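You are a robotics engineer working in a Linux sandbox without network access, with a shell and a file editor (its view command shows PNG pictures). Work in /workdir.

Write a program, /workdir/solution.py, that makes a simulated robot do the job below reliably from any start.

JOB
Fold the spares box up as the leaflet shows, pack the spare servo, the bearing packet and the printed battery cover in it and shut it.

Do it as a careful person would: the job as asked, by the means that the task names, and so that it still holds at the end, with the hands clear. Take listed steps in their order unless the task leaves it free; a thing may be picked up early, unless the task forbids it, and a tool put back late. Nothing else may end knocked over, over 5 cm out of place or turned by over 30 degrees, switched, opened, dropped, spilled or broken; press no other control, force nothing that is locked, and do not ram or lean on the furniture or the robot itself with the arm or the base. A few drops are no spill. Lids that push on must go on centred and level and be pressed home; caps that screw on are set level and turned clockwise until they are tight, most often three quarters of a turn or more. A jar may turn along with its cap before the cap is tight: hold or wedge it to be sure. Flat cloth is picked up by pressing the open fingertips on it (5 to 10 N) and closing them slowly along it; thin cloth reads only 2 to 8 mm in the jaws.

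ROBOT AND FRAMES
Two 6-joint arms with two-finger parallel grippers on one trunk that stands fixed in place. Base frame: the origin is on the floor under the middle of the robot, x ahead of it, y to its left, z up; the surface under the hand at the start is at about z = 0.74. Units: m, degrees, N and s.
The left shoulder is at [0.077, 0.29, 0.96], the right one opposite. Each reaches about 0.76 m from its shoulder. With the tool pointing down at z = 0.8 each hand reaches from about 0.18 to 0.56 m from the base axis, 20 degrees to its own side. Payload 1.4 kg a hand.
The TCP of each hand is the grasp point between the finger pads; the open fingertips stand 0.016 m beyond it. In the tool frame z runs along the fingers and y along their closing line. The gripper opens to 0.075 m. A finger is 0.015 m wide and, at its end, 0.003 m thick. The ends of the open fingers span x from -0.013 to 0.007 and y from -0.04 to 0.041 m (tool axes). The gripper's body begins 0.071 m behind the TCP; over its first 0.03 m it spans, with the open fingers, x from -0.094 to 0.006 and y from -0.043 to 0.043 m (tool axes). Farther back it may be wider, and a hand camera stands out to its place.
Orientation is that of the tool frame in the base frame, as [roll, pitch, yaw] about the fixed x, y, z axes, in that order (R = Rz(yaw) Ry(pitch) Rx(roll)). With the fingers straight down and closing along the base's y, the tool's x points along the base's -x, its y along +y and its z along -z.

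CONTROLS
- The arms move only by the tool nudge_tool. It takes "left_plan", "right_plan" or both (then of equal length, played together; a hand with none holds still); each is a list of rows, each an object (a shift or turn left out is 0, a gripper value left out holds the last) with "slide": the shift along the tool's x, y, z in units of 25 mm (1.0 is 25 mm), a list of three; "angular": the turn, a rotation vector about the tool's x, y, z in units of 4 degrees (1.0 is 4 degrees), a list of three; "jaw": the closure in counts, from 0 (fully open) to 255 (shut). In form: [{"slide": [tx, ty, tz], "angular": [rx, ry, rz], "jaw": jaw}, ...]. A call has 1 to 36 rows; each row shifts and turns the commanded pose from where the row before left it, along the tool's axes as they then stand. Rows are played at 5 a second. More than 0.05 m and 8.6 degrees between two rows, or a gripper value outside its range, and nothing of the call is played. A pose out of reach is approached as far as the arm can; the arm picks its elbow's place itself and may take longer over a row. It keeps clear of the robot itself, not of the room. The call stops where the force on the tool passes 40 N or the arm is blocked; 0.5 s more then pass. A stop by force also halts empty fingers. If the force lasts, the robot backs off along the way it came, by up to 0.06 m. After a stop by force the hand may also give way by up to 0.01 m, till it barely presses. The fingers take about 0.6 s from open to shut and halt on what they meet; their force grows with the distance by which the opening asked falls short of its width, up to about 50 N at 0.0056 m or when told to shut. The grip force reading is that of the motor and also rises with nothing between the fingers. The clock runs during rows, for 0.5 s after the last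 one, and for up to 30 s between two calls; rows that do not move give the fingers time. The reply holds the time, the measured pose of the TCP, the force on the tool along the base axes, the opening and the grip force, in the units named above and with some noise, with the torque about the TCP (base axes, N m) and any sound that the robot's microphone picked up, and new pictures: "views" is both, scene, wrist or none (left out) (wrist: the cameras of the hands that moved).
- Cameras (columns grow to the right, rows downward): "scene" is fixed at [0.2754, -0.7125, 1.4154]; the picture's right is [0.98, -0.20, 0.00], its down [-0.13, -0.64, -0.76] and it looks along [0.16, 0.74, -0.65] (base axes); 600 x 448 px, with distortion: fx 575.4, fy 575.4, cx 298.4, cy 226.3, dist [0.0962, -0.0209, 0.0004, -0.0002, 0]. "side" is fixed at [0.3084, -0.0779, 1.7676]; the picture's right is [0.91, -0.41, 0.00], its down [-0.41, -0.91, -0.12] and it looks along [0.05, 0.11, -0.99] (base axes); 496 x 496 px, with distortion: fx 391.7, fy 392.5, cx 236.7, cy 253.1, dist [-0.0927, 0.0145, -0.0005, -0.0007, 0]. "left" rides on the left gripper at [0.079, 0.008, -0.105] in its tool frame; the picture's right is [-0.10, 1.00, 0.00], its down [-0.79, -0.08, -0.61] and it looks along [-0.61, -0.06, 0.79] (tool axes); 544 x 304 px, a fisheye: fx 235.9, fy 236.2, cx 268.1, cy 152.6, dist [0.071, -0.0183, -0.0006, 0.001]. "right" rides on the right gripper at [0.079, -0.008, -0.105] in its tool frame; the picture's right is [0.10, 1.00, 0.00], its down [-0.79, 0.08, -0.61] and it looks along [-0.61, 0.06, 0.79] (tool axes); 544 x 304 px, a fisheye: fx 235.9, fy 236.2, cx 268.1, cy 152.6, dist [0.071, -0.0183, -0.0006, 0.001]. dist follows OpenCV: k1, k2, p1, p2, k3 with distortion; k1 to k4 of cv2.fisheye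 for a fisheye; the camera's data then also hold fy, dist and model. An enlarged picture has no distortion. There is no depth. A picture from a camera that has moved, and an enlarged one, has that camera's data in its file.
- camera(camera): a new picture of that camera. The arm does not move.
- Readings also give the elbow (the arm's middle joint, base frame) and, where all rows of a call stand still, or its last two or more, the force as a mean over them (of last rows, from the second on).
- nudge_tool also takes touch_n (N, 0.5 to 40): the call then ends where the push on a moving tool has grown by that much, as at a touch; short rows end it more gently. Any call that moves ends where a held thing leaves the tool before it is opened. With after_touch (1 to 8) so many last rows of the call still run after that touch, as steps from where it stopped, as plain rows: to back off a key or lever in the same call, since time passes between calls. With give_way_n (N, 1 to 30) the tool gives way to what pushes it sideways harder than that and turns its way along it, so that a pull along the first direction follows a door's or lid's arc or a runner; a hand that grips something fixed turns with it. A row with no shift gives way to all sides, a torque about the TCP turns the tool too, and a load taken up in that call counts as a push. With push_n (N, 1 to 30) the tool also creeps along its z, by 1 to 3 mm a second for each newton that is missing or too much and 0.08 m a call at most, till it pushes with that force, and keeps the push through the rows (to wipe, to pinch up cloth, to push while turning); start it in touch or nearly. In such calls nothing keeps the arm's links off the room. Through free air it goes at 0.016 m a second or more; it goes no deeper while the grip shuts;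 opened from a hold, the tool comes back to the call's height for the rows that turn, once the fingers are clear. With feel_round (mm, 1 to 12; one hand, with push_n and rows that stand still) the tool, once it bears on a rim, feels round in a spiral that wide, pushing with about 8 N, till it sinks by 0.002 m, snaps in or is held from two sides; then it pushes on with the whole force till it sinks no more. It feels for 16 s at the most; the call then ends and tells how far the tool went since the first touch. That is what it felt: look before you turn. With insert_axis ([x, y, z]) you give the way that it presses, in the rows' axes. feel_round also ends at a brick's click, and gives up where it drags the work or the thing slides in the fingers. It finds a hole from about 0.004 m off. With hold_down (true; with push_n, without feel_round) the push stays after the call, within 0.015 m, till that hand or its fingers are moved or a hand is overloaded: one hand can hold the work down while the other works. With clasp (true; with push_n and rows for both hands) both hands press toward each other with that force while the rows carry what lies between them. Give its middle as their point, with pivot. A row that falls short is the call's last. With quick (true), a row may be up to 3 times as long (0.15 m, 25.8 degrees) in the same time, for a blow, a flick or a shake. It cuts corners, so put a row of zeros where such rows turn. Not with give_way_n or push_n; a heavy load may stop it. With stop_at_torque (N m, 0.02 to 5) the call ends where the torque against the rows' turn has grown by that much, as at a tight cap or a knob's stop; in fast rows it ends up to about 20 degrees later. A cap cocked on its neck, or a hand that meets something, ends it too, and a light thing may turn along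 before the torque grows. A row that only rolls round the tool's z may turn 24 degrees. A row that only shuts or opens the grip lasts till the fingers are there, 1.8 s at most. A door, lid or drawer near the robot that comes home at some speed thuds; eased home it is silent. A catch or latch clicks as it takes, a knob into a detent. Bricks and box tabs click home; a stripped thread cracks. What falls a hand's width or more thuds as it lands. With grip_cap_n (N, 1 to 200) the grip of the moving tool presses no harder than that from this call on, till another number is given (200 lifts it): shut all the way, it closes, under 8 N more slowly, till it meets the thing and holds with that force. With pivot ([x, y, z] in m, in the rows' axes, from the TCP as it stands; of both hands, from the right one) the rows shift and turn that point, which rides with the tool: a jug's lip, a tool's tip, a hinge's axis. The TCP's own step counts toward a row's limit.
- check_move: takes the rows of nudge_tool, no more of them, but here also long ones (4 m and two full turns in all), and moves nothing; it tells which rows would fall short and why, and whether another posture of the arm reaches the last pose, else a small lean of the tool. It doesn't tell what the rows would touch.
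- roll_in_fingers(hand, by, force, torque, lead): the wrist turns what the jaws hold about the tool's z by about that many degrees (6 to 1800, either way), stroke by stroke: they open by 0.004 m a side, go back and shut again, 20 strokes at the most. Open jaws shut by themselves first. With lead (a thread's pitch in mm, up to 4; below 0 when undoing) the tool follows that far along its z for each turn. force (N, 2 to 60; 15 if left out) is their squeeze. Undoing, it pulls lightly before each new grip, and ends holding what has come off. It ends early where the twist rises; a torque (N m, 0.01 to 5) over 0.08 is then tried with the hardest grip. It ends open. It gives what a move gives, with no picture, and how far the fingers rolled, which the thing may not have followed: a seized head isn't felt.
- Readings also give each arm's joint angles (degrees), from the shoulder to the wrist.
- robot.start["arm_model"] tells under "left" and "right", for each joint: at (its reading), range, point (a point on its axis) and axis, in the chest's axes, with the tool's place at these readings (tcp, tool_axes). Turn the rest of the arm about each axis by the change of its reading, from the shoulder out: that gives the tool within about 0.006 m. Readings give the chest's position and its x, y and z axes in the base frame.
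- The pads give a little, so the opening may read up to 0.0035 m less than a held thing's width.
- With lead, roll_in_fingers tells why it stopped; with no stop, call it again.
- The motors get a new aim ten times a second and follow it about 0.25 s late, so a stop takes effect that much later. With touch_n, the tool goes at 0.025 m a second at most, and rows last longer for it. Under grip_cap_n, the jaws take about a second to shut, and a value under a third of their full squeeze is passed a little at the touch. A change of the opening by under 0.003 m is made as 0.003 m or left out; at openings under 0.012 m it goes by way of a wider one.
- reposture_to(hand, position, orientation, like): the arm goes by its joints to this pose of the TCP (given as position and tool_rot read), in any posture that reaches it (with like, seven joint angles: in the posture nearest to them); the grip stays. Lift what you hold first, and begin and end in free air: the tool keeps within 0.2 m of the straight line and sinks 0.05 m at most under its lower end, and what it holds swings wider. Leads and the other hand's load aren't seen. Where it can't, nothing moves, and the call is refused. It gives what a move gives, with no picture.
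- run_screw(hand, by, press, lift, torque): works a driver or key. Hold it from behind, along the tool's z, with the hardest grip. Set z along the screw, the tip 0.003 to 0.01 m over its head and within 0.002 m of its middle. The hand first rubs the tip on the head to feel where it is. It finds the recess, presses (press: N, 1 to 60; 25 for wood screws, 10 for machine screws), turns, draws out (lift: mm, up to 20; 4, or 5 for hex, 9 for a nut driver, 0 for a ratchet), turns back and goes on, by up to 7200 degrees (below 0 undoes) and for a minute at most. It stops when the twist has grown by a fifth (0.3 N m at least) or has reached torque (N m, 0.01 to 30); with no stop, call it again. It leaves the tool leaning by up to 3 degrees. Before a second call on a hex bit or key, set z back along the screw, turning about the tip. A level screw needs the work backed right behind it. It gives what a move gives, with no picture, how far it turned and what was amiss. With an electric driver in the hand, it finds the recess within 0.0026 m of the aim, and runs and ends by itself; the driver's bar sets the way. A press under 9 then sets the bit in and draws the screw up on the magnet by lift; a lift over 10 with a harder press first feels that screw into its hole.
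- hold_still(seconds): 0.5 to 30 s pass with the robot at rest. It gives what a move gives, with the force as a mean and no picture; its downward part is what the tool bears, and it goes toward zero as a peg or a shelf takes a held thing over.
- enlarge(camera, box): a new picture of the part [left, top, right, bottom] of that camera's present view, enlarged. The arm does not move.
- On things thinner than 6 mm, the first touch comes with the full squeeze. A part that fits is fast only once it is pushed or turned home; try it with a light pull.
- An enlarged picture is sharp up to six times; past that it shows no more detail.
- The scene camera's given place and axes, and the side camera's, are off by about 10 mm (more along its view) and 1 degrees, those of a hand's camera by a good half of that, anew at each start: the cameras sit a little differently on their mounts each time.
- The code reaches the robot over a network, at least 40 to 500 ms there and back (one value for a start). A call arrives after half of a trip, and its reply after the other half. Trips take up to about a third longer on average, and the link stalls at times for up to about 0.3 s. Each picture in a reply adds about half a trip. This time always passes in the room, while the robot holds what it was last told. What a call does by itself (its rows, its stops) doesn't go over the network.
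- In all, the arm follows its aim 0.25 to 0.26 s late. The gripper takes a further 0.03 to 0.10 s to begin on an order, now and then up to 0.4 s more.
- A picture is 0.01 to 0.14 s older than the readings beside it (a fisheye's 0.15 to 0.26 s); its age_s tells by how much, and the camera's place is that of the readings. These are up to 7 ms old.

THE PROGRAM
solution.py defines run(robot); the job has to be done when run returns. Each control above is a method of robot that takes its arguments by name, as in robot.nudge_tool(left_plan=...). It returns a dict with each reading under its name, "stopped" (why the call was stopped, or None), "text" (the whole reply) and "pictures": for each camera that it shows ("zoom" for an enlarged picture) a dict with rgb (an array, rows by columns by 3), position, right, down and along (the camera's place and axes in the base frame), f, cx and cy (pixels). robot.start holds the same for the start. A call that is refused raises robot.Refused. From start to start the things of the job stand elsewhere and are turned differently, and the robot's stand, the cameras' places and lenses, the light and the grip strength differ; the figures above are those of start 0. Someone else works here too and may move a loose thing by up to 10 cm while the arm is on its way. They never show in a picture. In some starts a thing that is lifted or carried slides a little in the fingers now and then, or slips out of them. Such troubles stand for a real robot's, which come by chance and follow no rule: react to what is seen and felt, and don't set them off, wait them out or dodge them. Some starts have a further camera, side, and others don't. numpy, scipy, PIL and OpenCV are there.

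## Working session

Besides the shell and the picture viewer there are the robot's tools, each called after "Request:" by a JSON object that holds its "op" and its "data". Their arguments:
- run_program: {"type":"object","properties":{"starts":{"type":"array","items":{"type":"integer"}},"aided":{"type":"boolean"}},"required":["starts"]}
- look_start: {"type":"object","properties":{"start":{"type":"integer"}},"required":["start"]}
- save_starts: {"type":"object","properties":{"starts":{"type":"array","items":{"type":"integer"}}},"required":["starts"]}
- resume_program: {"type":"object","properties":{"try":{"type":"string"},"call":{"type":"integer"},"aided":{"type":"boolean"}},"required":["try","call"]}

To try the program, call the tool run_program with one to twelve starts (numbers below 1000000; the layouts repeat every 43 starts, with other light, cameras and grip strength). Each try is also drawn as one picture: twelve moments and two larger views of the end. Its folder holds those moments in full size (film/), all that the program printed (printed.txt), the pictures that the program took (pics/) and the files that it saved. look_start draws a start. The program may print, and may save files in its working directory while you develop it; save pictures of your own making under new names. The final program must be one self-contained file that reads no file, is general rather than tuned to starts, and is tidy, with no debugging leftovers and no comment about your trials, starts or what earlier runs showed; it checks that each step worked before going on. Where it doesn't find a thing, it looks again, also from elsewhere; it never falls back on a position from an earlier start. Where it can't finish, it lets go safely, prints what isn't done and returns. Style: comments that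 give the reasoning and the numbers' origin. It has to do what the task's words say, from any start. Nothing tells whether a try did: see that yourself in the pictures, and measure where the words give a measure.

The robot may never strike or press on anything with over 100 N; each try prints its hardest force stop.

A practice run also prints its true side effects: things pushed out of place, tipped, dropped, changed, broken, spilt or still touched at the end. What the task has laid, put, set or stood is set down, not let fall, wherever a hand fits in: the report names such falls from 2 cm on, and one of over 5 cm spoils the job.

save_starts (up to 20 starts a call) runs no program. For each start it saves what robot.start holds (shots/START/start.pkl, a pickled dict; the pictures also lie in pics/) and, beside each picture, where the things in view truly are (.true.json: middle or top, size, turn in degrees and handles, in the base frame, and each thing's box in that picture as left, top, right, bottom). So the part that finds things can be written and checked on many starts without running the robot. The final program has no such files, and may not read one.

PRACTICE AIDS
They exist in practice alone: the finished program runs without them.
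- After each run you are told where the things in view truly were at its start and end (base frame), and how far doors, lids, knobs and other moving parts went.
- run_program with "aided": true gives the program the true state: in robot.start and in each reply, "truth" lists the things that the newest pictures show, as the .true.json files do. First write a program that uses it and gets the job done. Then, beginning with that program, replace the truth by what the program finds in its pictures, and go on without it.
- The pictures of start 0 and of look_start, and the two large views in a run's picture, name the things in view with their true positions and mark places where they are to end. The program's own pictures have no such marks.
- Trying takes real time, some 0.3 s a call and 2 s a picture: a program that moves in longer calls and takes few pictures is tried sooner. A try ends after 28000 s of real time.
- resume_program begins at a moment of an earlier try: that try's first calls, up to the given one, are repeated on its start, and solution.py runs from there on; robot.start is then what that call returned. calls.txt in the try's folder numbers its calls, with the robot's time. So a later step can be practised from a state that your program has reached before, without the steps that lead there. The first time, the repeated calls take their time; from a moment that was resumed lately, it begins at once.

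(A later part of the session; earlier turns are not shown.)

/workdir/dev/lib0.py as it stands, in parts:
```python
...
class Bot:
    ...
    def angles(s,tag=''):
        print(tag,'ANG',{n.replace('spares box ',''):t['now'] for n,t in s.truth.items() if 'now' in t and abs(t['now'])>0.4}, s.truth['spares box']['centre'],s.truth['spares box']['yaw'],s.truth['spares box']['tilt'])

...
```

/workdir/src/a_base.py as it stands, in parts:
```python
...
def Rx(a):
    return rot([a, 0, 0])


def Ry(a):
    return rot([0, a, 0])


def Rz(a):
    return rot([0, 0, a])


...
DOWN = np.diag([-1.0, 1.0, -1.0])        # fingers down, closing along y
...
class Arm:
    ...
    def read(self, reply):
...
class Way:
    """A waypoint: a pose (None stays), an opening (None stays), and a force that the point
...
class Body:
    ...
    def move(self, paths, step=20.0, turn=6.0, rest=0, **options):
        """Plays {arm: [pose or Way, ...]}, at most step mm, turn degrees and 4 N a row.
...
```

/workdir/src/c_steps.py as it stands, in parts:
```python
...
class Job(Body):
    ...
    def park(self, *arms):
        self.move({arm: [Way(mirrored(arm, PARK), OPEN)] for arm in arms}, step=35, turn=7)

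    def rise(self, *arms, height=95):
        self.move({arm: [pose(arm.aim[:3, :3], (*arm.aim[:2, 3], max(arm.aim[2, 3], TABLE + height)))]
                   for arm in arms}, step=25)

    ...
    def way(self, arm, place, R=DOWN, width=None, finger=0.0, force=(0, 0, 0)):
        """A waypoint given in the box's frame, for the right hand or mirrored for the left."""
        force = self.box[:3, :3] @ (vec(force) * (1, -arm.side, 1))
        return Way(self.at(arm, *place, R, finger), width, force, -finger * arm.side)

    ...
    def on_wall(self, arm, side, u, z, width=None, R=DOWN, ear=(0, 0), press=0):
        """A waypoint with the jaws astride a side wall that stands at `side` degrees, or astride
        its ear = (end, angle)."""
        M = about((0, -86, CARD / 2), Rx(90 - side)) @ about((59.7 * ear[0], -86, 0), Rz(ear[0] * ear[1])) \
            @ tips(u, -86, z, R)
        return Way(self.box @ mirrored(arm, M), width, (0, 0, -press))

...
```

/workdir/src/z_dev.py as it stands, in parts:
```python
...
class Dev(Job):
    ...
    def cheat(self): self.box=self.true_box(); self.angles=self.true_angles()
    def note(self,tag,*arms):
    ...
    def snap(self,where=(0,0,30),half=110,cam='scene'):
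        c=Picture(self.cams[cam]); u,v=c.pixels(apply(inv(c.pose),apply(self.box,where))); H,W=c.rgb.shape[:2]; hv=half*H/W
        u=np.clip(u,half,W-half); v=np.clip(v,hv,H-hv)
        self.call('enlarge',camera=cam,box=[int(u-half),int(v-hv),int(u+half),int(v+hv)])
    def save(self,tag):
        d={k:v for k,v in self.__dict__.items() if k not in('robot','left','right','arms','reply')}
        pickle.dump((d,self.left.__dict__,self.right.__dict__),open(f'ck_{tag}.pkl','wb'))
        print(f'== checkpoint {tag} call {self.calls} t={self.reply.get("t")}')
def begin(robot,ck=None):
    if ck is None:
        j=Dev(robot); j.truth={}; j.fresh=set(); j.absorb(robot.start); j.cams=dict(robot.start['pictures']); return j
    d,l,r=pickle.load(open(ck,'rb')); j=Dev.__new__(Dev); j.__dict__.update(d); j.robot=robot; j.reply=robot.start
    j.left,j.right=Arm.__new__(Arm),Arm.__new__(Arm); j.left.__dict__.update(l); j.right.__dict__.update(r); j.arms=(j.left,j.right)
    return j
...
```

```bash
cd /workdir && cat src/c_steps.py src/z_dev.py dev/x5.py dev/x6.py dev/x7.py mk.sh lg
```

```text
# ----------------------------------------------------------------------- job
# Hand poses are written for the right hand and mirrored for the left.

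def tips(u, v, z, R=DOWN, finger=0.0):
    """The hand's pose that puts the point `finger` mm along the closing line at (u, v, z)."""
    return pose(R, vec(u, v, z) - R[:, 1] * finger)


def mirrored(arm, M):
    return MIRROR @ M @ MIRROR if arm.side > 0 else M


PARK = tips(290, -270, 900, Rx(10) @ DOWN)
OUTER, INNER = -OPEN / 2, OPEN / 2


class Job(Body):

    def __init__(self, robot):
        super().__init__(robot)
        self.box = None
        self.angles = {}

    def other(self, arm):
        return self.left if arm is self.right else self.right

    def at(self, arm, *place, **options):
        """A pose given in the box's frame."""
        return self.box @ mirrored(arm, tips(*place, **options))

    def picture(self, arm):
        return Picture(self.call('camera', camera=arm.name)['pictures'][arm.name], arm)

    def view_from(self, arm, where):
        self.move({arm: [where]}, step=35, turn=7, rest=3, views='wrist')
        if arm.name not in self.reply.get('pictures', {}):
            return self.picture(arm)
        return Picture(self.reply['pictures'][arm.name], arm)

    def park(self, *arms):
        self.move({arm: [Way(mirrored(arm, PARK), OPEN)] for arm in arms}, step=35, turn=7)

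    def rise(self, *arms, height=95):
        self.move({arm: [pose(arm.aim[:3, :3], (*arm.aim[:2, 3], max(arm.aim[2, 3], TABLE + height)))]
                   for arm in arms}, step=25)

    def learn_arms(self):
        pictures = []
        self.park(*self.arms)
        for arm in self.arms:
            for where in (tips(300, -80, 950), tips(360, -120, 815, Rx(-18) @ DOWN),
                          tips(360, -30, 820, Rx(45) @ DOWN), tips(460, -90, 820, Ry(-15) @ DOWN),
                          tips(340, -40, 825, Rz(90) @ DOWN), tips(340, -60, 830, Rx(35) @ Rz(90) @ DOWN)):
                pictures.append(self.view_from(arm, mirrored(arm, where)))
            self.park(arm)
        self.box, share = calibrate(pictures, self.box)
        for arm in self.arms:
            arm.aim_q = arm.aim_q + arm.offset
            arm.aim = arm.forward(arm.aim_q)[0]
        return share

    def look(self, arms, doubts={}, slip=10.0):
        pictures = [self.picture(arm) for arm in arms]
        self.box, self.angles, sigma, count = track(pictures, self.box, self.angles, doubts, slip)
        return sigma, count

    def drag(self, goal):
        arm = self.right if self.box[1, 3] < 0 else self.left
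        self.move({arm: [self.at(arm, 0, -20, 90), self.at(arm, 0, -20, 12)]}, step=25)
        self.move({arm: [self.at(arm, 0, -20, -7)]}, step=4)
        self.note('pressed', arm)
        held = inv(arm.now) @ self.box
        for _ in range(3):
            left = goal @ inv(self.box)
            self.move({arm: [left @ arm.aim]}, step=8, turn=3, rest=1)
            M = arm.now @ held
            self.box = on_table(*(M[:2, 3]), yaw_of(M))
            self.note('drag', arm)
        self.move({arm: [self.at(arm, 0, -20, -5), self.at(arm, 0, -20, 15)]}, step=8)
        self.note('off', arm)
        self.move({arm: [self.at(arm, -50, -60, 150)]}, step=30, rest=2)
        self.look([arm], slip=15)

    def way(self, arm, place, R=DOWN, width=None, finger=0.0, force=(0, 0, 0)):
        """A waypoint given in the box's frame, for the right hand or mirrored for the left."""
        force = self.box[:3, :3] @ (vec(force) * (1, -arm.side, 1))
        return Way(self.at(arm, *place, R, finger), width, force, -finger * arm.side)

    def tip(self, arm, finger=0.0):
        """Where a point of the closing line is, in the box's frame as the right hand has it."""
        return apply(mirrored(arm, inv(self.box) @ arm.now), (0, finger, 0))

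    def hold(self, arm, u=0, v=-40, lean=0, force=17, width=56):
        """Presses the card down with two fingertips, the hand leaning out of the other's way."""
        R = Ry(-lean) @ Rx(30) @ Rz(90) @ DOWN
        self.move({arm: [self.way(arm, p, R, width) for p in ((u, v - 30, 110), (u, v, 50), (u, v, 12))]}, step=30, turn=7)
        self.move({arm: [self.way(arm, (u, v, 1), R)]}, step=3)
        self.move({arm: [self.way(arm, (u, v, 0), R, force=(0, 0, -force))]})
        self.note('hold', arm)

    def unhold(self, arm):
        self.move({arm: [pose(p=(0, 0, 2)) @ arm.aim, pose(p=(0, 0, 50)) @ arm.aim,
                         pose(p=(0, 30 * arm.side, 110)) @ arm.aim]}, step=15)

    def fold_up(self, arm, u, hinge, depth, length, most, lean=0):
        """Folds a panel that lies flat, from v = -hinge to depth mm farther out, to `most` degrees."""

        def finger(angle, radius, tilt, along=0.0, across=0.0, down=0.0):
            c, s = np.cos(np.radians(angle)), np.sin(np.radians(angle))
            return self.way(arm, (u, -hinge - radius * c, radius * s), Rx(tilt) @ Ry(-lean) @ DOWN, OPEN, OUTER,
                            (0, along * c + across * s, across * c - along * s - down))

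        self.move({arm: [finger(40, depth + 45, 9)]}, step=30, turn=7)
        for stroke in range(6):
            self.move({arm: [finger(14, depth + 9, 9)]})
            self.move({arm: [finger(0, depth + 5, 9), finger(0, depth + 5, 9, down=4)]}, step=3)
            self.move({arm: [finger(0, depth, 9, along=8, down=4)]}, step=2, rest=1)
            self.move({arm: [finger(a, depth, 9, along=4) for a in (3, 6, 9, 12)]}, rest=1)
            inward = self.tip(arm, OUTER)[1] + hinge + depth
            self.note(f'stroke {inward:.0f}', arm)
            if inward < 11:
                break
        else:
            raise Failed('lift')
        radius = depth - 13
        self.move({arm: [finger(a, depth, 9 + 0.6 * (a - 12), along=5.5) for a in range(14, 41, 2)]})
        self.note('rise', arm)
        arc = [finger(a, radius, 25, across=length * np.radians(0.4 * a + 8) / radius)
               for a in np.linspace(55, most, 9)]
        self.move({arm: arc[:4]}, step=7)
        self.note('arc', arm)
        self.move({arm: arc[4:]}, step=7, rest=2)
        self.note('most', arm)
        self.move({arm: [finger(a, radius + 3, 25) for a in np.linspace(most - 15, 60, 5)] + [finger(55, depth + 45, 25)]}, step=14)
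        self.note('folded', arm)

    def on_wall(self, arm, side, u, z, width=None, R=DOWN, ear=(0, 0), press=0):
        """A waypoint with the jaws astride a side wall that stands at `side` degrees, or astride
        its ear = (end, angle)."""
        M = about((0, -86, CARD / 2), Rx(90 - side)) @ about((59.7 * ear[0], -86, 0), Rz(ear[0] * ear[1])) \
            @ tips(u, -86, z, R)
        return Way(self.box @ mirrored(arm, M), width, (0, 0, -press))

    def turn_ear(self, arm, end, start, most, R=DOWN, out=45):
        """Takes an ear by its faces, the jaws set for `start` degrees, and turns it to `most`."""
        name = f"{arm.name} {'back' if end > 0 else 'front'} ear"
        side, first = self.angles[arm.name + ' side'], self.angles.get(name, 0)

        def jaws(side, angle, z, width, askew=0):
            return self.on_wall(arm, side, end * (59.7 + out), z, width, Rz(end * askew) @ R, (end, angle))

        self.move({arm: [self.way(arm, (70 * end, -90, 110)), jaws(side, first, 100, 44, start - first),
                         jaws(side, first, 70, 44, start - first)]}, step=30, turn=8)
        self.move({arm: [jaws(side, first, 24, 44, start - first)]}, step=12)
        self.move({arm: [jaws(side, start, 24, 0)]}, step=3, rest=4, grip_cap_n=200)
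        self.note('gripped', arm)
        self.move({arm: [jaws(83, a, 24, 0) for a in np.linspace(start, most, int((most - start) / 6) + 1)]}, turn=7, rest=2)
        self.note('turned', arm)
        rest = 0.545 * (most - 7.5)
        self.move({arm: [jaws(80, a, 24, 0) for a in np.linspace(most, rest, int((most - rest) / 7) + 1)]}, turn=8)
        self.move({arm: [jaws(side, rest, 24, 24), jaws(side, rest, 24, 24), jaws(side, rest, 85, 24)]}, step=18)
        self.note('ear', arm)

    def pinch_ear(self, arm, end):
        wall = -86 - 54 * np.cos(np.radians(self.angles[arm.name + ' side']))

        def jaws(inward, width, z=26, outer=wall - 7, push=0):
            return self.way(arm, (end * (60 - inward), outer, z), DOWN, width, -width / 2, (-end * push, 0, 0))

        self.move({arm: [jaws(-45, 42, 95), jaws(-45, 42)]}, step=18, turn=8)
        self.move({arm: [jaws(-20, 42), jaws(5, 44, push=2.5), jaws(38, 44, push=2)]}, step=6)
        self.note('ear c', arm)
        self.move({arm: [jaws(40, 24, outer=-92), jaws(42, 0, outer=-89)]}, step=6, rest=4, grip_cap_n=25)
        self.note('ear d', arm)
        self.move({arm: [jaws(38, 42), jaws(5, 46), jaws(-14, 46), jaws(-14, 46, 95)]}, step=12)
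        self.note('ear', arm)

    def crease_front(self, goal, most=75):
        """Both hands take the sides and tip the box onto its front wall."""
        R, side = Ry(10) @ DOWN, {arm: self.angles[arm.name + ' side'] for arm in self.arms}

        def both(legs, **options):
            self.move({arm: legs(arm) for arm in self.arms}, **options)

        both(lambda arm: [self.on_wall(arm, side[arm], 0, z, 40, R) for z in (100, 65)], step=30, turn=7)
        both(lambda arm: [self.on_wall(arm, side[arm], 0, 24, 40, R)], step=12)
        both(lambda arm: [self.on_wall(arm, side[arm], 0, 24, 0, R)], rest=4, grip_cap_n=200)
        both(lambda arm: [self.on_wall(arm, 85, 0, 24, 0, R)])
        self.note('walls', *self.arms)
        held = {arm: inv(self.box) @ arm.aim for arm in self.arms}

        def tipped(arm, box, angle):
            M = box @ pose(p=(120 * (1 - np.cos(np.radians(angle))), 0, 0)) @ about((-62, 0, CARD / 2), Ry(-angle))
            return Way(M @ held[arm], force=(0, 0, -angle / 40))

        both(lambda arm: [tipped(arm, self.box, a) for a in np.linspace(0, most, 19)], rest=2)
        self.note('tipped', *self.arms)
        both(lambda arm: [tipped(arm, goal, a) for a in np.linspace(most, 0, 16)], rest=1)
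        self.box = goal
        both(lambda arm: [self.on_wall(arm, 75, 0, z, w, R) for z, w in ((24, 0), (24, 36), (24, 36), (95, 36))])
        self.note('creased', *self.arms)

    def roll_front(self, arm, v=-20):
        """One hand raises the front wall and rolls the inner wall over it till the tabs lock."""

        def tips_at(far, near=None, lean=0, tilt=10, push=(0, 0)):
            du, dz = vec(far) - near if near else (0, 0)
            R = Ry(-np.degrees(np.arctan2(dz, du)) if near else -lean) @ Rx(tilt) @ Rz(90) @ DOWN
            width = np.hypot(du, dz)
            return self.way(arm, (far[0], v, far[1]), R, width, -width / 2, (push[0], 0, push[1]))

        self.move({arm: [tips_at((-168, 110), lean=10, tilt=0), tips_at((-168, 54), lean=10, tilt=0)]}, step=20, turn=7)
        self.note('before', arm)
        self.move({arm: [tips_at((-141, 58), lean=15, tilt=3), tips_at((-111, 83), lean=24, push=(1, 0)),
                         tips_at((-85, 92), lean=28, push=(1.5, 0))]}, step=7)
        self.note('raised', arm)
        self.move({arm: [tips_at((-62, 93), (-106, 70), push=(1.5, 0)), tips_at((-41, 88), (-94, 60), push=(2, -1)),
                         tips_at((-29, 77), (-84, 49), push=(1.5, -1.5))]}, step=5)
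        self.note('over', arm)
        self.move({arm: [tips_at((-23, 65), (-72, 42), push=(1.5, -2)), tips_at((-22, 55), (-65, 38), push=(2, -2.5))]}, step=4)
        self.note('level', arm)
        self.snap()
        self.move({arm: [tips_at((-27, 36), (-64, 26), push=(1, -2.5)), tips_at((-38, 24), (-64, 20), push=(0, -1.5))]}, step=4)
        self.note('down', arm)
        self.move({arm: [tips_at((-52, 19), (-64, 19))]}, step=3, grip_cap_n=30)
        self.note('near', arm)
        self.move({arm: [tips_at((-60, 19))]}, rest=5)
        self.note('shut', arm)
        self.snap()
        self.move({arm: [Way(width=30), Way(width=30), Way(width=30)]})
        self.note('open', arm)
        self.rise(arm, height=90)

# ---- dev harness
import builtins, pickle, time, traceback
np.set_printoptions(precision=1, suppress=True, linewidth=200)
_log=open('log.txt','a')
def print(*a,**k): builtins.print(*a,**k,file=_log); _log.flush()
SHORT={'left side':'Ls','right side':'Rs','left front ear':'Lfe','right front ear':'Rfe','left back ear':'Lbe','right back ear':'Rbe','front wall':'fr','wall top':'top','inner wall':'in','back wall':'bk','lid':'lid','left lid wing':'Lw','right lid wing':'Rw','lid flap':'fl'}
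NAME={'front wall':'front','wall top':'top','inner wall':'inner','back wall':'back','left lid wing':'left wing','right lid wing':'right wing','lid flap':'flap'}
class Dev(Job):
    calls=0; X=np.eye(4)
    def call(self,control,**k):
        r=super().call(control,**k); self.calls+=1; self.absorb(r)
        ex=[l for l in r.get('text','').split('\n') if not l.startswith(('t:','left_','right_','chest','left joints','right joints','stops so far','stopped'))]
        if (ex and control!='enlarge') or r.get('stopped'): print('   NOTE',self.calls,r.get('stopped'),ex)
        return r
    def absorb(self,r):
        if 'truth' in r:
            self.fresh=set()
            for t in r['truth'] or []: self.truth[t['name']]=t; self.fresh.add(t['name'])
    def true_box(self):
        t=self.truth['spares box']; yaw=t['yaw']+90
        s=self.truth.get('spares box right side') or self.truth.get('spares box left side')
        for n,sg in (('right',-1),('left',1)):
            if f'spares box {n} side' in self.fresh:
                a=vec(self.truth[f'spares box {n} side']['axis'])*sg; y2=np.degrees(np.arctan2(a[1],a[0])); yaw=(yaw+y2)/2 if abs(yaw-y2)<2 else yaw; break
        return self.X@on_table(t['centre'][0]*1e3,t['centre'][1]*1e3,yaw)
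    def true_angles(self):
        return {NAME.get(n[11:],n[11:]):t['now'] for n,t in self.truth.items() if n.startswith('spares box ') and 'now' in t}
    def cheat(self): self.box=self.true_box(); self.angles=self.true_angles()
    def note(self,tag,*arms):
        s=f'{self.calls:3d} {tag:10s}'
        if 'spares box' in self.truth:
            B=self.true_box(); t=self.truth['spares box']
            s+=' '+' '.join(f"{SHORT[n[11:]]}{'' if n in self.fresh else '?'}={t['now']:.0f}" for n,t in sorted(self.truth.items()) if n[11:] in SHORT and n.startswith('spares') and abs(t['now'])>0.5)
            s+=f" | dbox{gap(self.box,B)[[0,1,5]]} z{t['centre'][2]*1e3-741:.0f} t{t['tilt']}"
        else: B=self.box
        for a in arms:
            M=inv(B)@a.now
            s+=f" | {a.name[0].upper()}{M[:3,3]} lag{gap(a.now,a.aim).round(0)} w{a.width:.0f} g{a.grip:.0f} F{a.force.round(0)}"
        print(s)
    def snap(self,where=(0,0,30),half=110,cam='scene'):
        c=Picture(self.cams[cam]); u,v=c.pixels(apply(inv(c.pose),apply(self.box,where))); H,W=c.rgb.shape[:2]; hv=half*H/W
        u=np.clip(u,half,W-half); v=np.clip(v,hv,H-hv)
        self.call('enlarge',camera=cam,box=[int(u-half),int(v-hv),int(u+half),int(v+hv)])
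    def save(self,tag):
        d={k:v for k,v in self.__dict__.items() if k not in('robot','left','right','arms','reply')}
        pickle.dump((d,self.left.__dict__,self.right.__dict__),open(f'ck_{tag}.pkl','wb'))
        print(f'== checkpoint {tag} call {self.calls} t={self.reply.get("t")}')
def begin(robot,ck=None):
    if ck is None:
        j=Dev(robot); j.truth={}; j.fresh=set(); j.absorb(robot.start); j.cams=dict(robot.start['pictures']); return j
    d,l,r=pickle.load(open(ck,'rb')); j=Dev.__new__(Dev); j.__dict__.update(d); j.robot=robot; j.reply=robot.start
    j.left,j.right=Arm.__new__(Arm),Arm.__new__(Arm); j.left.__dict__.update(l); j.right.__dict__.update(r); j.arms=(j.left,j.right)
    return j
def run(robot):
    try: experiment(robot)
    except Exception: print(traceback.format_exc())
def ears(j,arm):
    j.cheat(); j.turn_ear(arm,-1,65)
    j.cheat(); j.turn_ear(arm,-1,167,Rz(180)@DOWN,42)
    j.cheat(); j.turn_ear(arm,1,135,out=30)
    j.cheat(); j.pinch_ear(arm,1)
def experiment(robot):
    j=begin(robot,'/workdir/runs/021_start6/ck_drag.pkl'); L,R=j.arms
    j.cheat(); j.hold(L); j.cheat(); j.fold_up(R,0,86,54,120,152); j.park(R); j.unhold(L); j.park(L)
    j.cheat(); j.hold(R); j.cheat(); j.fold_up(L,0,86,54,120,152); j.park(L); j.unhold(R); j.save('sides')
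    j.cheat(); j.grip_wall(R); ears(j,L)
    j.snap(); j.let_go(R); j.cheat(); j.grip_wall(L); ears(j,R)
    j.snap(); j.note('end'); j.save('ears')
def experiment(robot):
    j=begin(robot,'/workdir/runs/028_start6/ck_sides.pkl'); L,R=j.arms
    for arm in (L,R):
        o=j.other(arm); j.cheat(); j.hold(o,-88,width=30,force=22)
        j.cheat(); j.turn_ear(arm,1,0,120,out=30)
        j.cheat(); j.pinch_ear(arm,1)
        j.park(arm); j.unhold(o); j.park(o)
    j.save('back')
    for arm in (R,L):
        o=j.other(arm); j.cheat(); j.hold(o,112,width=30,force=22)
        j.cheat(); j.turn_ear(arm,-1,0,60)
        j.cheat(); j.turn_ear(arm,-1,55,167,Rz(180)@DOWN,42)
        j.park(arm); j.unhold(o); j.park(o)
    j.snap(); j.note('end'); j.save('ears')
    j.cheat(); j.crease_front(on_table(375,0,0)); j.park(L,R); j.snap(); j.note('end'); j.save('tipped')
def experiment(robot):
    j=begin(robot,'/workdir/runs/030_start6/ck_tipped.pkl'); L,R=j.arms
    j.cheat(); j.hold(L,22,-35,width=12,force=20)
    j.cheat(); j.roll_front(R)
    j.park(R); j.unhold(L); j.park(L); j.snap(); j.note('end'); j.save('front')
#!/bin/sh
cat src/a_base.py src/b_vision.py src/c_steps.py src/z_dev.py dev/$1.py > solution.py && python3 -m py_compile solution.py
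#!/bin/sh
d=$(ls -d runs/* | tail -1); n=${d%%_*}; for x in ${n}_*; do echo "# $x"; cut -c1-${1:-260} $x/log.txt; done
```

```bash
cd /workdir && cat src/b_vision.py; ls runs | tail -5; cat shots/6/pics/000_scene.true.json | head -120
```

```text
# ------------------------------------------------------------- the box's shape
# Box frame: origin on the table under the middle of the base, u towards the lid, v to the
# left, z up. The outlines were measured in rectified pictures of the flat blank.

CARD = 1.6


def both_halves(half):
    return half + [(u, -v) for u, v in half[::-1]]


def list_panels():
    """name: (parent, a point of the crease, its axis, outline); parents come first."""
    panels = {
        'base': (None, None, None, both_halves([(-62, 86), (62, 86)])),
        'front': ('base', (-62, 0), (0, 1, 0), both_halves([(-116, 87), (-62, 87)])),
        'top': ('front', (-116, 0), (0, 1, 0), both_halves([(-121, 83.7), (-116, 83.7)])),
        'inner': ('top', (-121, 0), (0, 1, 0), both_halves(
            [(-173.5, 30), (-175.3, 32), (-175.3, 63), (-173.5, 65), (-173.5, 81), (-121, 83.7)])),
        'back': ('base', (62, 0), (0, -1, 0), both_halves([(62, 86), (116, 86)])),
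        'lid': ('back', (116, 0), (0, -1, 0), both_halves([(116, 82.7), (232.5, 82.7)])),
        'flap': ('lid', (232.5, 0), (0, -1, 0), both_halves([(232.5, 78), (279, 66.5)])),
    }
    ear = [(59.7, 88), (59.7, 138.5), (99.5, 138.5), (119, 128.5), (119, 88)]
    wing = [(121, 82.4), (122.5, 93), (128, 102), (138, 111), (152, 120), (172, 129.5),
            (209.5, 129.5), (227, 82.4)]
    for name, s in (('left', 1), ('right', -1)):
        side = [(-59.7, 86 * s), (-59.7, 140 * s), (59.7, 140 * s), (59.7, 86 * s)]
        panels[name + ' side'] = ('base', (0, 86 * s), (s, 0, 0), side)
        for end, e in (('front', -1), ('back', 1)):
            panels[f'{name} {end} ear'] = (name + ' side', (59.7 * e, 0), (0, -e, 0),
                                           [(u * e, v * s) for u, v in ear])
        panels[name + ' wing'] = ('lid', (0, 82.4 * s), (s, 0, 0), [(u, v * s) for u, v in wing])
    return panels


PANELS = list_panels()


def fold(angles):
    """Each panel's pose in the box frame, given the creases' angles (flat if left out)."""
    poses = {'base': np.eye(4)}
    for name, (parent, point, axis, _) in PANELS.items():
        if parent:
            poses[name] = poses[parent] @ about((*point, CARD / 2), rot(vec(axis) * angles.get(name, 0)))
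    return poses


def inside(outline, points):
    """Which of the points (..., 2) lie within an outline."""
    x, y = points[..., 0], points[..., 1]
    odd = np.zeros(x.shape, bool)
    for (x0, y0), (x1, y1) in zip(outline, outline[1:] + outline[:1]):
        if y0 != y1:
            odd ^= ((y0 > y) != (y1 > y)) & (x < x0 + (y - y0) * (x1 - x0) / (y1 - y0))
    return odd


def list_rims(spacing=5.0):
    """Points along all panels' rims: their panel's number, flat place and outward normal."""
    owner, points, normals = [], [], []
    for k, (_, _, _, outline) in enumerate(PANELS.values()):
        for a, b in zip(vec(outline), np.roll(vec(outline), -1, 0)):
            length = np.linalg.norm(b - a)
            if length < 9:
                continue
            normal = vec(a[1] - b[1], b[0] - a[0]) / length
            if inside(outline, (a + b) / 2 + normal):
                normal = -normal
            for t in np.linspace(3, length - 3, int(length / spacing)) / length:
                owner.append(k)
                points.append((*(a + t * (b - a)), CARD / 2))
                normals.append((*normal, 0))
    return np.array(owner), vec(points), vec(normals)


RIM_OWNER, RIM_POINT, RIM_NORMAL = list_rims()


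def covered(panel_poses, rays):
    """Which rays (..., 3) from a camera meet the card; the poses are in the camera's frame."""
    hit = np.zeros(rays.shape[:-1], bool)
    for name, M in panel_poses.items():
        eye, d = inv(M)[:3, 3], rays @ M[:3, :3]
        t = (CARD / 2 - eye[2]) / np.where(np.abs(d[..., 2]) < 1e-9, 1e-9, d[..., 2])
        hit |= (t > 0) & inside(PANELS[name][3], eye[:2] + t[..., None] * d[..., :2])
    return hit


# ------------------------------------------------------------------ pictures

class Picture:
    """A picture with its lens and pose, and per pixel: warmth, greenness, brightness, R - B."""

    def __init__(self, data, arm=None):
        self.rgb, self.arm = data['rgb'], arm
        self.focal = vec(data['f'], data.get('fy', data['f']))
        self.centre = vec(data['cx'], data['cy'])
        self.dist, self.fisheye = data.get('dist'), data.get('model') == 'fisheye'
        axes = Rotation.from_matrix(vec(data['right'], data['down'], data['along']).T).as_matrix()
        self.pose = pose(axes, vec(data['position']) * 1e3)
        if arm:
            self.q, self.reading = arm.q, arm.reading
            self.nominal = inv(arm.reading) @ self.pose
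            self.pose = self.pose_with(arm.offset, arm.mount)
        r, g, b = np.moveaxis(self.rgb.astype(np.float32), 2, 0)
        total = r + g + b + 20
        self.colour = np.dstack([(r - b) / total, (2 * g - r - b) / total, total / 3, r - b])

    def pose_with(self, offset, mount):
        return self.arm.corrected(self.q, self.reading, offset) @ self.nominal @ mount

    def bend(self, a):
        """The lens's radial law, of the angle (fisheye) or its tangent."""
        d, a2 = self.dist, np.minimum(a * a, 2.2)
        if d is None:
            return a
        if self.fisheye:
            return a * (1 + a2 * (d[0] + a2 * (d[1] + a2 * (d[2] + a2 * d[3]))))
        return a * (1 + a2 * (d[0] + a2 * (d[1] + a2 * d[4])))

    def pixels(self, X):
        """Pixels of points given in the camera's frame."""
        r = np.maximum(np.hypot(X[..., 0], X[..., 1]), 1e-9)
        a = np.arctan2(r, X[..., 2]) if self.fisheye else r / np.maximum(X[..., 2], 1e-3)
        return X[..., :2] * (self.bend(a) / r)[..., None] * self.focal + self.centre

    def rays(self, pixels):
        """Unit rays, in the camera's frame, through pixels."""
        xy = (pixels - self.centre) / self.focal
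        r = np.maximum(np.linalg.norm(xy, axis=-1), 1e-9)
        a = r
        for _ in range(5):
            a = a * r / self.bend(a)
        a = a if self.fisheye else np.arctan(a)
        return np.concatenate([xy * (np.sin(a) / r)[..., None], np.cos(a)[..., None]], -1)

    def at(self, pixels):
        """The colour figures at an (n, m, 2) array of pixels; zero outside the picture."""
        p = np.clip(pixels, -9, 9999).astype(np.float32)
        return cv2.remap(self.colour, p[..., 0], p[..., 1], cv2.INTER_LINEAR)

    def seen(self, points):
        """The colour figures at an (n, m, 3) array of points of the room."""
        return self.at(self.pixels(apply(inv(self.pose), points)))


def cardness(colour, card):
    """0 to 1: how much a colour is like the card's (warmth, greenness)."""
    off = ((colour[..., 0] - card[0]) / 0.06) ** 4 + ((colour[..., 1] - card[1]) / 0.06) ** 4
    return np.exp(-0.5 * off) * np.clip((colour[..., 2] - 30) / 20, 0, 1)


def rims_in_camera(box, angles):
    """The rim points on the faces that a camera sees, their normals, and the panels' poses."""
    poses = {name: box @ M for name, M in fold(angles).items()}
    M = vec(list(poses.values()))[RIM_OWNER]
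    X = np.einsum('nij,nj->ni', M[:, :3, :3], RIM_POINT) + M[:, :3, 3]
    face = M[:, :3, 2] * -np.sign(np.sum(M[:, :3, 2] * X, 1))[:, None]
    return X + face * CARD / 2, np.einsum('nij,nj->ni', M[:, :3, :3], RIM_NORMAL), face, poses


def card_colour(picture, box, angles):
    """The card's colour in this picture: the median of the tan pixels just inside its rims."""
    X, out, _, _ = rims_in_camera(box, angles)
    c = picture.at(picture.pixels(np.stack([X - 10 * out, X - 25 * out]))).reshape(-1, 4)
    c = c[(c[:, 2] > 55) & (c[:, 0] > 0.05) & (c[:, 0] < 0.3) & (np.abs(c[:, 1]) < 0.08)]
    return np.median(c[:, :2], 0) if len(c) > 20 else vec(0.15, 0.01)


def find_edges(picture, box, angles, card, reach):
    """Looks across the box's expected outline, reach pixels each way, for the step from card
    to grey. Returns the rim points' numbers, the pixels found and the normals there."""
    X, out, face, poses = rims_in_camera(box, angles)
    p = picture.pixels(X)
    along = picture.pixels(X + np.cross(face, out)) - p
    n = along[:, ::-1] * (-1, 1) / (np.linalg.norm(along, axis=1)[:, None] + 1e-9)
    n *= np.sign(np.sum((picture.pixels(X + out) - p) * n, 1))[:, None]
    beyond = picture.rays(p[:, None] + n[:, None] * vec(3, 6)[:, None])
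    k = np.nonzero((X[:, 2] > 20) & ~covered(poses, beyond).any(1))[0]
    if not len(k):
        return k, p[k], n[k]
    s = np.arange(-reach - 4, reach + 4.1, 0.5)
    colour = picture.at(p[k, None] + s[:, None] * n[k, None])
    middle = np.arange(8, len(s) - 8)

    def mean(a, first, last):
        return np.mean([a[:, middle + i] for i in range(first, last)], 0)

    like = cardness(colour, card)
    warmth = mean(colour[..., 0], 4, 9)
    # Fingers (dark) and the items (coloured) hide the card: their rims are not its edges.
    grey = (mean(colour[..., 2], 4, 9) > 0.5 * mean(colour[..., 2], -7, -2)) \
        & (warmth < card[0] - 0.07) & (warmth > -0.2)
    slope = mean(colour[..., 3], -2, 0) - mean(colour[..., 3], 1, 3)
    score = slope * grey * (mean(like, -7, -2) - mean(like, 3, 8) > 0.55)
    score *= 1 - 0.3 * np.abs(s[middle]) / reach
    near = np.clip(score.argmax(1)[:, None] + np.arange(-3, 4), 0, len(middle) - 1)
    weight = np.take_along_axis(slope, near, 1)
    weight = np.maximum(weight - 0.4 * weight.max(1)[:, None], 0) + 1e-6
    shift = np.sum(weight * s[middle][near], 1) / weight.sum(1)
    found = score.max(1) > 3
    return k[found], (p[k] + shift[:, None] * n[k])[found], n[k][found]


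def edge_misses(picture, box, angles, edges):
    k, found, n = edges
    return np.sum((picture.pixels(rims_in_camera(box, angles)[0][k]) - found) * n, 1)


def camera_from_blank(picture, box):
    """Where the camera truly was, judged by the flat blank's outline alone; None if unclear."""
    first = inv(picture.pose) @ box
    card, x = card_colour(picture, first, {}), np.zeros(6)
    for reach in (30, 16, 8, 4, 3):
        edges = find_edges(picture, twist(x) @ first, {}, card, reach)
        if len(edges[0]) < 60:
            return None
        x = least_squares(lambda x: np.r_[edge_misses(picture, twist(x) @ first, {}, edges),
                                          x / vec(60, 60, 60, 15, 15, 15)],
                          x, loss='cauchy', f_scale=max(reach / 6, 0.5)).x
    misses = np.abs(edge_misses(picture, twist(x) @ first, {}, edges))
    return box @ inv(twist(x) @ first) if np.percentile(misses, 75) < 0.6 else None


# The open fingers' outermost corners as the hand's camera sees them, in the fingertip frame.
CORNERS = vec((5.9, -39.8, 0), (5.9, 39.8, 0))


def find_fingertips(pictures):
    """Pixels of the two black fingertips, in the median of several pictures of one hand."""
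    grey = np.median([p.colour[..., 2] for p in pictures], 0)
    found = []
    for u, v in pictures[0].pixels(apply(inv(pictures[0].nominal), CORNERS)).astype(int):
        window = cv2.resize(grey[v - 32:v + 44, u - 32:u + 32], None, fx=4, fy=4,
                            interpolation=cv2.INTER_CUBIC)
        dark = window < (np.percentile(window, 5) + np.median(window[:32])) / 2
        labels = cv2.connectedComponents(dark.astype(np.uint8))[1]
        finger = labels == np.bincount(labels[-1], dark[-1]).argmax()
        top = np.argmax(finger.sum(1) >= 6)
        column = np.nonzero(finger[top + 8:top + 16])[1].mean()
        found.append((column / 4 - 0.4 + u - 32, top / 4 - 0.5 + v - 32))
    return vec(found)


def calibrate(pictures, box):
    """Fits each arm's joint offsets and camera mount, and the blank's place, to pictures of
    the flat blank. Returns the blank's pose and the share of the pictures that agree."""
    arms = list(dict.fromkeys(p.arm for p in pictures))
    own = {arm: [p for p in pictures if p.arm is arm] for arm in arms}
    tips = {arm: find_fingertips(own[arm]) for arm in arms}
    views = [(p, camera_from_blank(p, box)) for p in pictures]
    views = [(p, inv(box) @ camera) for p, camera in views if camera is not None]

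    def parts(x):
        return ({arm: (x[12 * i:12 * i + 6], twist(x[12 * i + 6:12 * i + 12]))
                 for i, arm in enumerate(arms)}, box @ twist([x[-3], x[-2], 0, 0, 0, x[-1]]))

    def view_misses(x):
        errors, blank = parts(x)
        to_tip = {arm: inv(own[arm][0].nominal @ errors[arm][1]) for arm in arms}
        # The arms repeat a pose to about 1.2 mm and 0.25 degrees.
        return vec([gap(p.pose_with(*errors[p.arm]) @ to_tip[p.arm], blank @ camera @ to_tip[p.arm])
                    for p, camera in views]) / vec(1.2, 1.2, 1.2, 0.25, 0.25, 0.25)

    def misses(x):
        errors, _ = parts(x)
        fingers = [own[arm][0].pixels(apply(inv(own[arm][0].nominal @ errors[arm][1]), CORNERS))
                   - tips[arm] for arm in arms]
        # Expected sizes, from the task's figures: joints 2.5 degrees, mount 6 mm and 0.5 degrees.
        prior = x[:-3] / np.tile([2.5] * 6 + [6] * 3 + [0.5] * 3, len(arms))
        return np.r_[view_misses(x).ravel(), np.ravel(fingers) / 0.5, prior, x[-3:] / 100]

    if any(sum(p.arm is arm for p, _ in views) < 3 for arm in arms):
        return box, 0.0
    x = least_squares(misses, np.zeros(12 * len(arms) + 3), loss='soft_l1').x
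    errors, blank = parts(x)
    for arm in arms:
        arm.offset, arm.mount = errors[arm]
    for p in pictures:
        p.pose = p.pose_with(*errors[p.arm])
    return blank, np.sum(np.abs(view_misses(x)).max(1) < 4) / len(pictures)


def track(pictures, box, angles, doubts, slip=10.0):
    """Fits the box's place on the table (off by about slip mm) and the creases named in doubts
    (off by about so many degrees) to the outline in the pictures.

    Returns the pose, all angles, each fitted angle's spread and the number of edge points."""
    names = list(doubts)
    spread = np.r_[slip, slip, slip / 2, [doubts[n] for n in names],
                   np.tile([1.2] * 3 + [0.25] * 3, len(pictures))]

    def state(x):
        x = x * spread
        placed = box @ twist([x[0], x[1], 0, 0, 0, x[2]])
        cameras = x[3 + len(names):].reshape(-1, 6)
        folded = {**angles, **{n: angles.get(n, 0) + a for n, a in zip(names, x[3:])}}
        return placed, folded, [twist(c) @ inv(p.pose) @ placed for p, c in zip(pictures, cameras)]

    def misses(x):
        _, folded, views = state(x)
        return np.concatenate([edge_misses(p, v, folded, e) for p, v, e in zip(pictures, views, edges)])

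    x = np.zeros(len(spread))
    cards = [card_colour(p, v, angles) for p, v in zip(pictures, state(x)[2])]
    for reach in (24, 12, 6, 3):
        _, folded, views = state(x)
        edges = [find_edges(p, v, folded, c, reach) for p, v, c in zip(pictures, views, cards)]
        for _ in range(3):
            # Gauss-Newton with Cauchy weights; neighbouring edge points err alike, hence 1 px.
            r = misses(x)
            J = np.stack([(misses(x + 0.01 * d) - r) / 0.01 for d in np.eye(len(x))], 1)
            w = 1 / (1 + (r / max(reach / 5, 0.7)) ** 2) / max(reach / 5, 1) ** 2
            information = J.T @ (J * w[:, None]) + np.eye(len(x))
            x = x - np.linalg.solve(information, J.T @ (w * r) + x)
    placed, folded, _ = state(x)
    sigma = np.sqrt(np.diag(np.linalg.inv(information))) * spread
    return placed, folded, dict(zip(names, sigma[3:])), int(np.sum(np.abs(misses(x)) < 1.5))

027_start6
028_start6
029_start6
030_start6
031_start6
{"time_s": 0.0, "things": [{"name": "spares box", "centre": [0.373, 0.037, 0.741], "size": [0.172, 0.124, 0.002], "yaw": -91.0, "tilt": 0, "foot_top_z": [0.74, 0.742], "box": [335, 209, 465, 309]}, {"name": "spare servo", "centre": [0.334, 0.242, 0.75], "size": [0.054, 0.041, 0.02], "yaw": -49.0, "tilt": 0, "foot_top_z": [0.74, 0.76], "box": [331, 332, 367, 375]}, {"name": "spares box inside", "top": [0.374, 0.037, 0.742], "size": [0.146, 0.091], "yaw": -91.0}, {"name": "bearing packet", "centre": [0.511, 0.222, 0.749], "size": [0.056, 0.038, 0.018], "yaw": 95.0, "tilt": 0, "foot_top_z": [0.74, 0.758], "box": [231, 263, 276, 306]}, {"name": "printed battery cover", "centre": [0.392, -0.167, 0.749], "size": [0.044, 0.072, 0.018], "yaw": 151.0, "tilt": 0, "foot_top_z": [0.74, 0.758], "box": [437, 165, 476, 196]}, {"name":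 "spares box right front ear", "centre": [0.281, -0.074, 0.741], "handles": [[0.259, -0.069, 0.741]], "moves": "turns", "axis": [0.02, 1.0, 0.0], "pivot": [0.311, -0.075, 0.741], "now": -0.0, "shut_open": [90.0, 0.0], "box": [463, 222, 511, 257]}, {"name": "spares box left side", "centre": [0.375, 0.15, 0.741], "moves": "turns", "axis": [1.0, -0.02, 0.0], "pivot": [0.375, 0.123, 0.741], "now": -0.0, "shut_open": [90.0, 0.0], "box": [314, 269, 406, 332]}, {"name": "spares box left front ear", "centre": [0.286, 0.152, 0.741], "handles": [[0.263, 0.141, 0.741]], "moves": "turns", "axis": [0.02, 1.0, 0.0], "pivot": [0.315, 0.152, 0.741], "now": -0.0, "shut_open": [90.0, 0.0], "box": [386, 309, 444, 351]}, {"name": "spares box right side", "centre": [0.37, -0.076, 0.741], "moves": "turns", "axis": [-1.0, 0.02, 0.0], "pivot": [0.371, -0.049, 0.741], "now": -0.0, "shut_open": [90.0, 0.0], "box": [396, 193, 478, 240]}, {"name": "spares box front wall", "centre": [0.284, 0.039, 0.741], "moves": "turns", "axis": [0.02, 1.0, 0.0], "pivot": [0.311, 0.039, 0.741], "now": -0.0, "shut_open": [90.0, 0.0], "box": [407, 241, 498, 329]}, {"name": "spares box wall top", "centre": [0.254, 0.04, 0.741], "moves": "turns", "axis": [0.02, 1.0, 0.0], "pivot": [0.257, 0.04, 0.741], "now": -0.0, "shut_open": [90.0, 0.0], "box": [444, 257, 500, 329]}, {"name": "spares box inner wall", "centre": [0.225, 0.04, 0.741], "handles": [[0.206, 0.041, 0.741]], "moves": "turns", "axis": [0.02, 1.0, 0.0], "pivot": [0.252, 0.04, 0.741], "now": -0.0, "shut_open": [90.0, 0.0], "box": [447, 258, 534, 348]}, {"name": "spares box left back ear", "centre": [0.464, 0.148, 0.741], "handles": [[0.486, 0.137, 0.741]], "moves": "turns", "axis": [-0.02, -1.0, 0.0], "pivot": [0.435, 0.149, 0.741], "now": 0.0, "shut_open": [90.0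, 0.0], "box": [288, 253, 330, 290]}, {"name": "white tray", "centre": [0.465, 0.405, 0.758], "size": [0.21, 0.33, 0.036], "yaw": -90.0, "tilt": 0, "foot_top_z": [0.74, 0.776], "box": [22, 274, 346, 457]}, {"name": "spares box right back ear", "centre": [0.459, -0.077, 0.741], "handles": [[0.481, -0.074, 0.741]], "moves": "turns", "axis": [-0.02, -1.0, 0.0], "pivot": [0.43, -0.078, 0.741], "now": 0.0, "shut_open": [90.0, 0.0], "box": [378, 185, 412, 209]}, {"name": "orange plug", "centre": [0.345, -0.262, 0.746], "size": [0.012, 0.012, 0.04], "yaw": -90.0, "tilt": 90, "foot_top_z": [0.74, 0.752], "box": [493, 158, 505, 171]}]}
```

```bash
cd /workdir && ls runs/031_start6 runs/031_start6/pics; cat runs/031_start6/log.txt | cut -c1-260; ls *.png /tmp/*.png 2>/dev/null | head -30
```

```text
runs/031_start6:
calls.txt
ck_front.pkl
film
film.png
log.txt
pics
printed.txt
solution.py

runs/031_start6/pics:
183_zoom.json
183_zoom.png
192_zoom.json
192_zoom.png
196_zoom.json
196_zoom.png
203_zoom.json
203_zoom.png
144 hold       fr=36 Lbe=87 Lfe=86 Lw?=1 Ls=73 Rbe=82 Rfe=86 Rw?=1 Rs=73 top=1 | dbox[0. 0. 0.] z0 t0 | L[15.6 37.4 -0.6] lag[ 6. -2.  1. -1. -1.  0.] w12 g0 F[-0.  1. 22.]
145 before     fr=36 Lbe=87 Lfe=86 Lw?=1 Ls=73 Rbe=82 Rfe=86 Rw?=1 Rs=73 top=1 | dbox[0. 0. 0.] z0 t0 | R[-169.5  -19.7   52.2] lag[ 2. -0.  2.  0. -0. -0.] w0 g40 F[1. 0. 2.]
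146 raised     fr=74 in=4 Lbe=87 Lfe=86 Lw?=1 Ls=73 Rbe=82 Rfe=86 Rw?=1 Rs=73 top=4 | dbox[0. 0. 0.] z0 t0 | R[-82.1 -17.7  93.2] lag[-3. -2. -1. -1.  0.  1.] w0 g40 F[-1. -0. -2.]
   NOTE 147 None ['right hand out of reach, approached as far as the arm can: row 11 (row 11: the arm would meet the other arm; short by 0.005 m and 0.0 degrees)']
147 over       fr=107 in=7 Lbe=87 Lfe=129 Lw?=1 Ls=68 Rbe=82 Rfe=129 Rw?=1 Rs=67 top=8 | dbox[0. 0. 0.] z0 t0 | R[-56.9 -19.1  68.2] lag[0. 0. 0. 0. 0. 0.] w60 g0 F[-2. -1.  2.]
   NOTE 148 None ['right hand out of reach, approached as far as the arm can: row 1 (row 1: the arm would meet the other arm; short by 0.008 m and 1.0 degrees)']
148 level      fr=107 in=7 Lbe=87 Lfe=129 Lw?=1 Ls=68 Rbe=82 Rfe=129 Rw?=1 Rs=67 top=8 | dbox[0. 0. 0.] z0 t0 | R[-56.8 -19.   68.2] lag[0. 0. 0. 0. 0. 0.] w60 g0 F[-1. -1.  1.]
   NOTE 150 None ['right hand out of reach, approached as far as the arm can: row 1 (row 1: the arm would meet the other arm; short by 0.009 m and 2.0 degrees)']
150 down       fr=106 in=6 Lbe=87 Lfe=128 Lw?=1 Ls=67 Rbe=82 Rfe=128 Rw?=1 Rs=67 top=7 | dbox[0. 0. 0.] z0 t0 | R[-56.7 -19.   68.2] lag[0. 0. 0. 0. 0. 0.] w57 g0 F[-2. -1.  2.]
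   NOTE 151 None ['right hand out of reach, approached as far as the arm can: row 3 (row 3: the arm would meet the other arm; short by 0.003 m and 2.0 degrees)']
151 near       fr=111 in=3 Lbe=87 Lfe=132 Lw?=1 Ls=64 Rbe=82 Rfe=132 Rw?=1 Rs=64 top=4 | dbox[0. 0. 0.] z0 t0 | R[-56.4 -17.1  61. ] lag[0. 0. 0. 0. 0. 0.] w49 g0 F[-1. -2.  1.]
   NOTE 152 None ['right hand out of reach, approached as far as the arm can: row 2 (row 2: the arm would meet the other arm; short by 0.005 m and 3.0 degrees)']
152 shut       fr=114 in=-1 Lbe=87 Lfe=134 Lw?=1 Ls=62 Rbe=82 Rfe=133 Rw?=1 Rs=61 top=-1 | dbox[0. 0. 0.] z0 t0 | R[-56.8 -15.5  45. ] lag[0. 0. 0. 0. 0. 0.] w30 g0 F[-0. -0.  2.]
154 open       fr=113 in=-1 Lbe=87 Lfe=132 Lw?=1 Ls=61 Rbe=82 Rfe=132 Rw?=1 Rs=61 top=-1 | dbox[0. 0. 0.] z0 t0 | R[-58.2 -15.6  44.7] lag[ 1.  0.  0.  0. -0. -0.] w30 g0 F[-2. -0.  2.]
   NOTE 155 None ['right hand out of reach, approached as far as the arm can: row 1 (row 1: the arm would meet the other arm; short by 0.012 m and 0.0 degrees)']
159 end        fr?=62 in?=1 Lbe=87 Lfe=87 Lw?=1 Ls=60 Rbe=82 Rfe=87 Rw?=1 Rs=60 top?=1 | dbox[0. 0. 0.] z0 t0
== checkpoint front call 159 t=None
/tmp/a.png
/tmp/cal1.png
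/tmp/cal2.png
/tmp/cal3.png
/tmp/cal4.png
/tmp/scene.png
/tmp/side.png
```

View /workdir/start0/pics/000_scene.png

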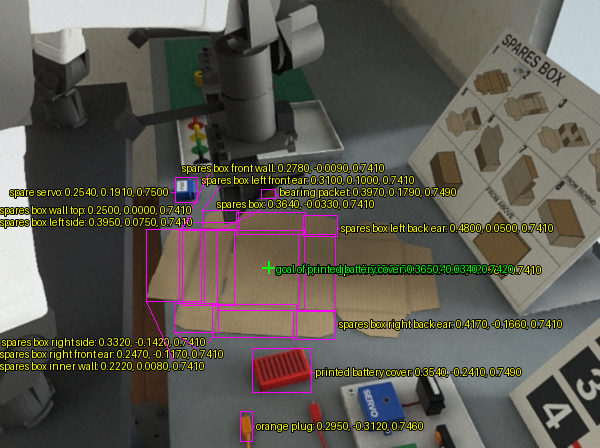

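```bash
cd /workdir && python3 - <<'EOF'
s=open('src/c_steps.py').read()
i=s.index('    def roll_front')
s=s[:i]+'''    def grip_wall(self, arm, press=12):
        """Takes a side wall from above, stands it upright and presses it onto the table."""
        R, side = Ry(10) @ DOWN, self.angles[arm.name + ' side']
        self.move({arm: [self.on_wall(arm, side, 0, z, 40, R) for z in (100, 65)]}, step=30, turn=7)
        self.move({arm: [self.on_wall(arm, side, 0, 24, 40, R)]}, step=12)
        self.move({arm: [self.on_wall(arm, side, 0, 24, 0, R)]}, rest=4, grip_cap_n=200)
        self.move({arm: [self.on_wall(arm, 92, 0, 24, 0, R, press=press)]})
        self.note('wall', arm)

    def let_go(self, arm, side=88):
        R = Ry(10) @ DOWN
        self.move({arm: [self.on_wall(arm, side, 0, z, w, R) for z, w in ((24, 0), (24, 36), (24, 36), (95, 36))]})

    def roll_front(self, arm, v=-45):
        """One hand raises the front wall and rolls the inner wall over it till the tabs lock."""

        def far_tip(u, z, width, lean=0, tilt=20, push=(0, 0)):
            return self.way(arm, (u, v, z), Ry(-lean) @ Rx(tilt) @ Rz(90) @ DOWN, width, -width / 2, (push[0], 0, push[1]))

        def rolled(angle, radius):
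            s, c, half = np.sin(np.radians(angle)), np.cos(np.radians(angle)), np.radians(angle / 2)
            u = -62 + 5 * np.sin(half) + radius * s - 2.3 * c
            z = 54.8 + 5 * np.cos(half) + radius * c + 2.3 * s
            push = (20 + 1.2 * angle) / radius
            width = u + 64 + 8 * np.clip((125 - angle) / 25, 0, 1)
            return far_tip(u, z, max(width, 0), np.interp(angle, (0, 120), (12, 0)),
                           push=(push * c if c > 0 else 0, -push * s))

        self.move({arm: [far_tip(-168, 110, 0, 10, 10), far_tip(-168, 54, 0, 10, 10)]}, step=20, turn=7)
        self.note('before', arm)
        self.move({arm: [far_tip(-141, 62, 0, 12, 15), far_tip(-111, 88, 0, 12, push=(1, 0)),
                         far_tip(-88, 100, 0, 12, push=(1.5, 0)), rolled(0, 44)]}, step=7)
        self.note('raised', arm)
        for first in (0, 30, 60, 90, 120):
            self.move({arm: [rolled(a, np.interp(a, (90, 180), (44, 36))) for a in (first + 10, first + 20, first + 30)]}, step=4)
            self.note(f'roll {first + 30}', arm)
            if first in (30, 90):
                self.snap()
        self.move({arm: [rolled(a, 37) for a in (160, 170)]}, step=3, grip_cap_n=40)
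        self.note('near', arm)
        self.move({arm: [far_tip(-59.5, 19, 0)]}, rest=5)
        self.note('shut', arm)
        self.snap()
        self.move({arm: [Way(width=30), Way(width=30), Way(width=30)]})
        self.note('open', arm)
        self.rise(arm, height=90)
'''
open('src/c_steps.py','w').write(s)
EOF
cat > dev/x7.py <<'EOF'
def experiment(robot):
    j=begin(robot,'/workdir/runs/030_start6/ck_tipped.pkl'); L,R=j.arms
    j.cheat(); j.grip_wall(L)
    j.cheat(); j.roll_front(R)
    j.park(R); j.let_go(L); j.park(L); j.snap(); j.note('end'); j.save('front')
EOF
./mk.sh x7
```

```text
(no output)
```

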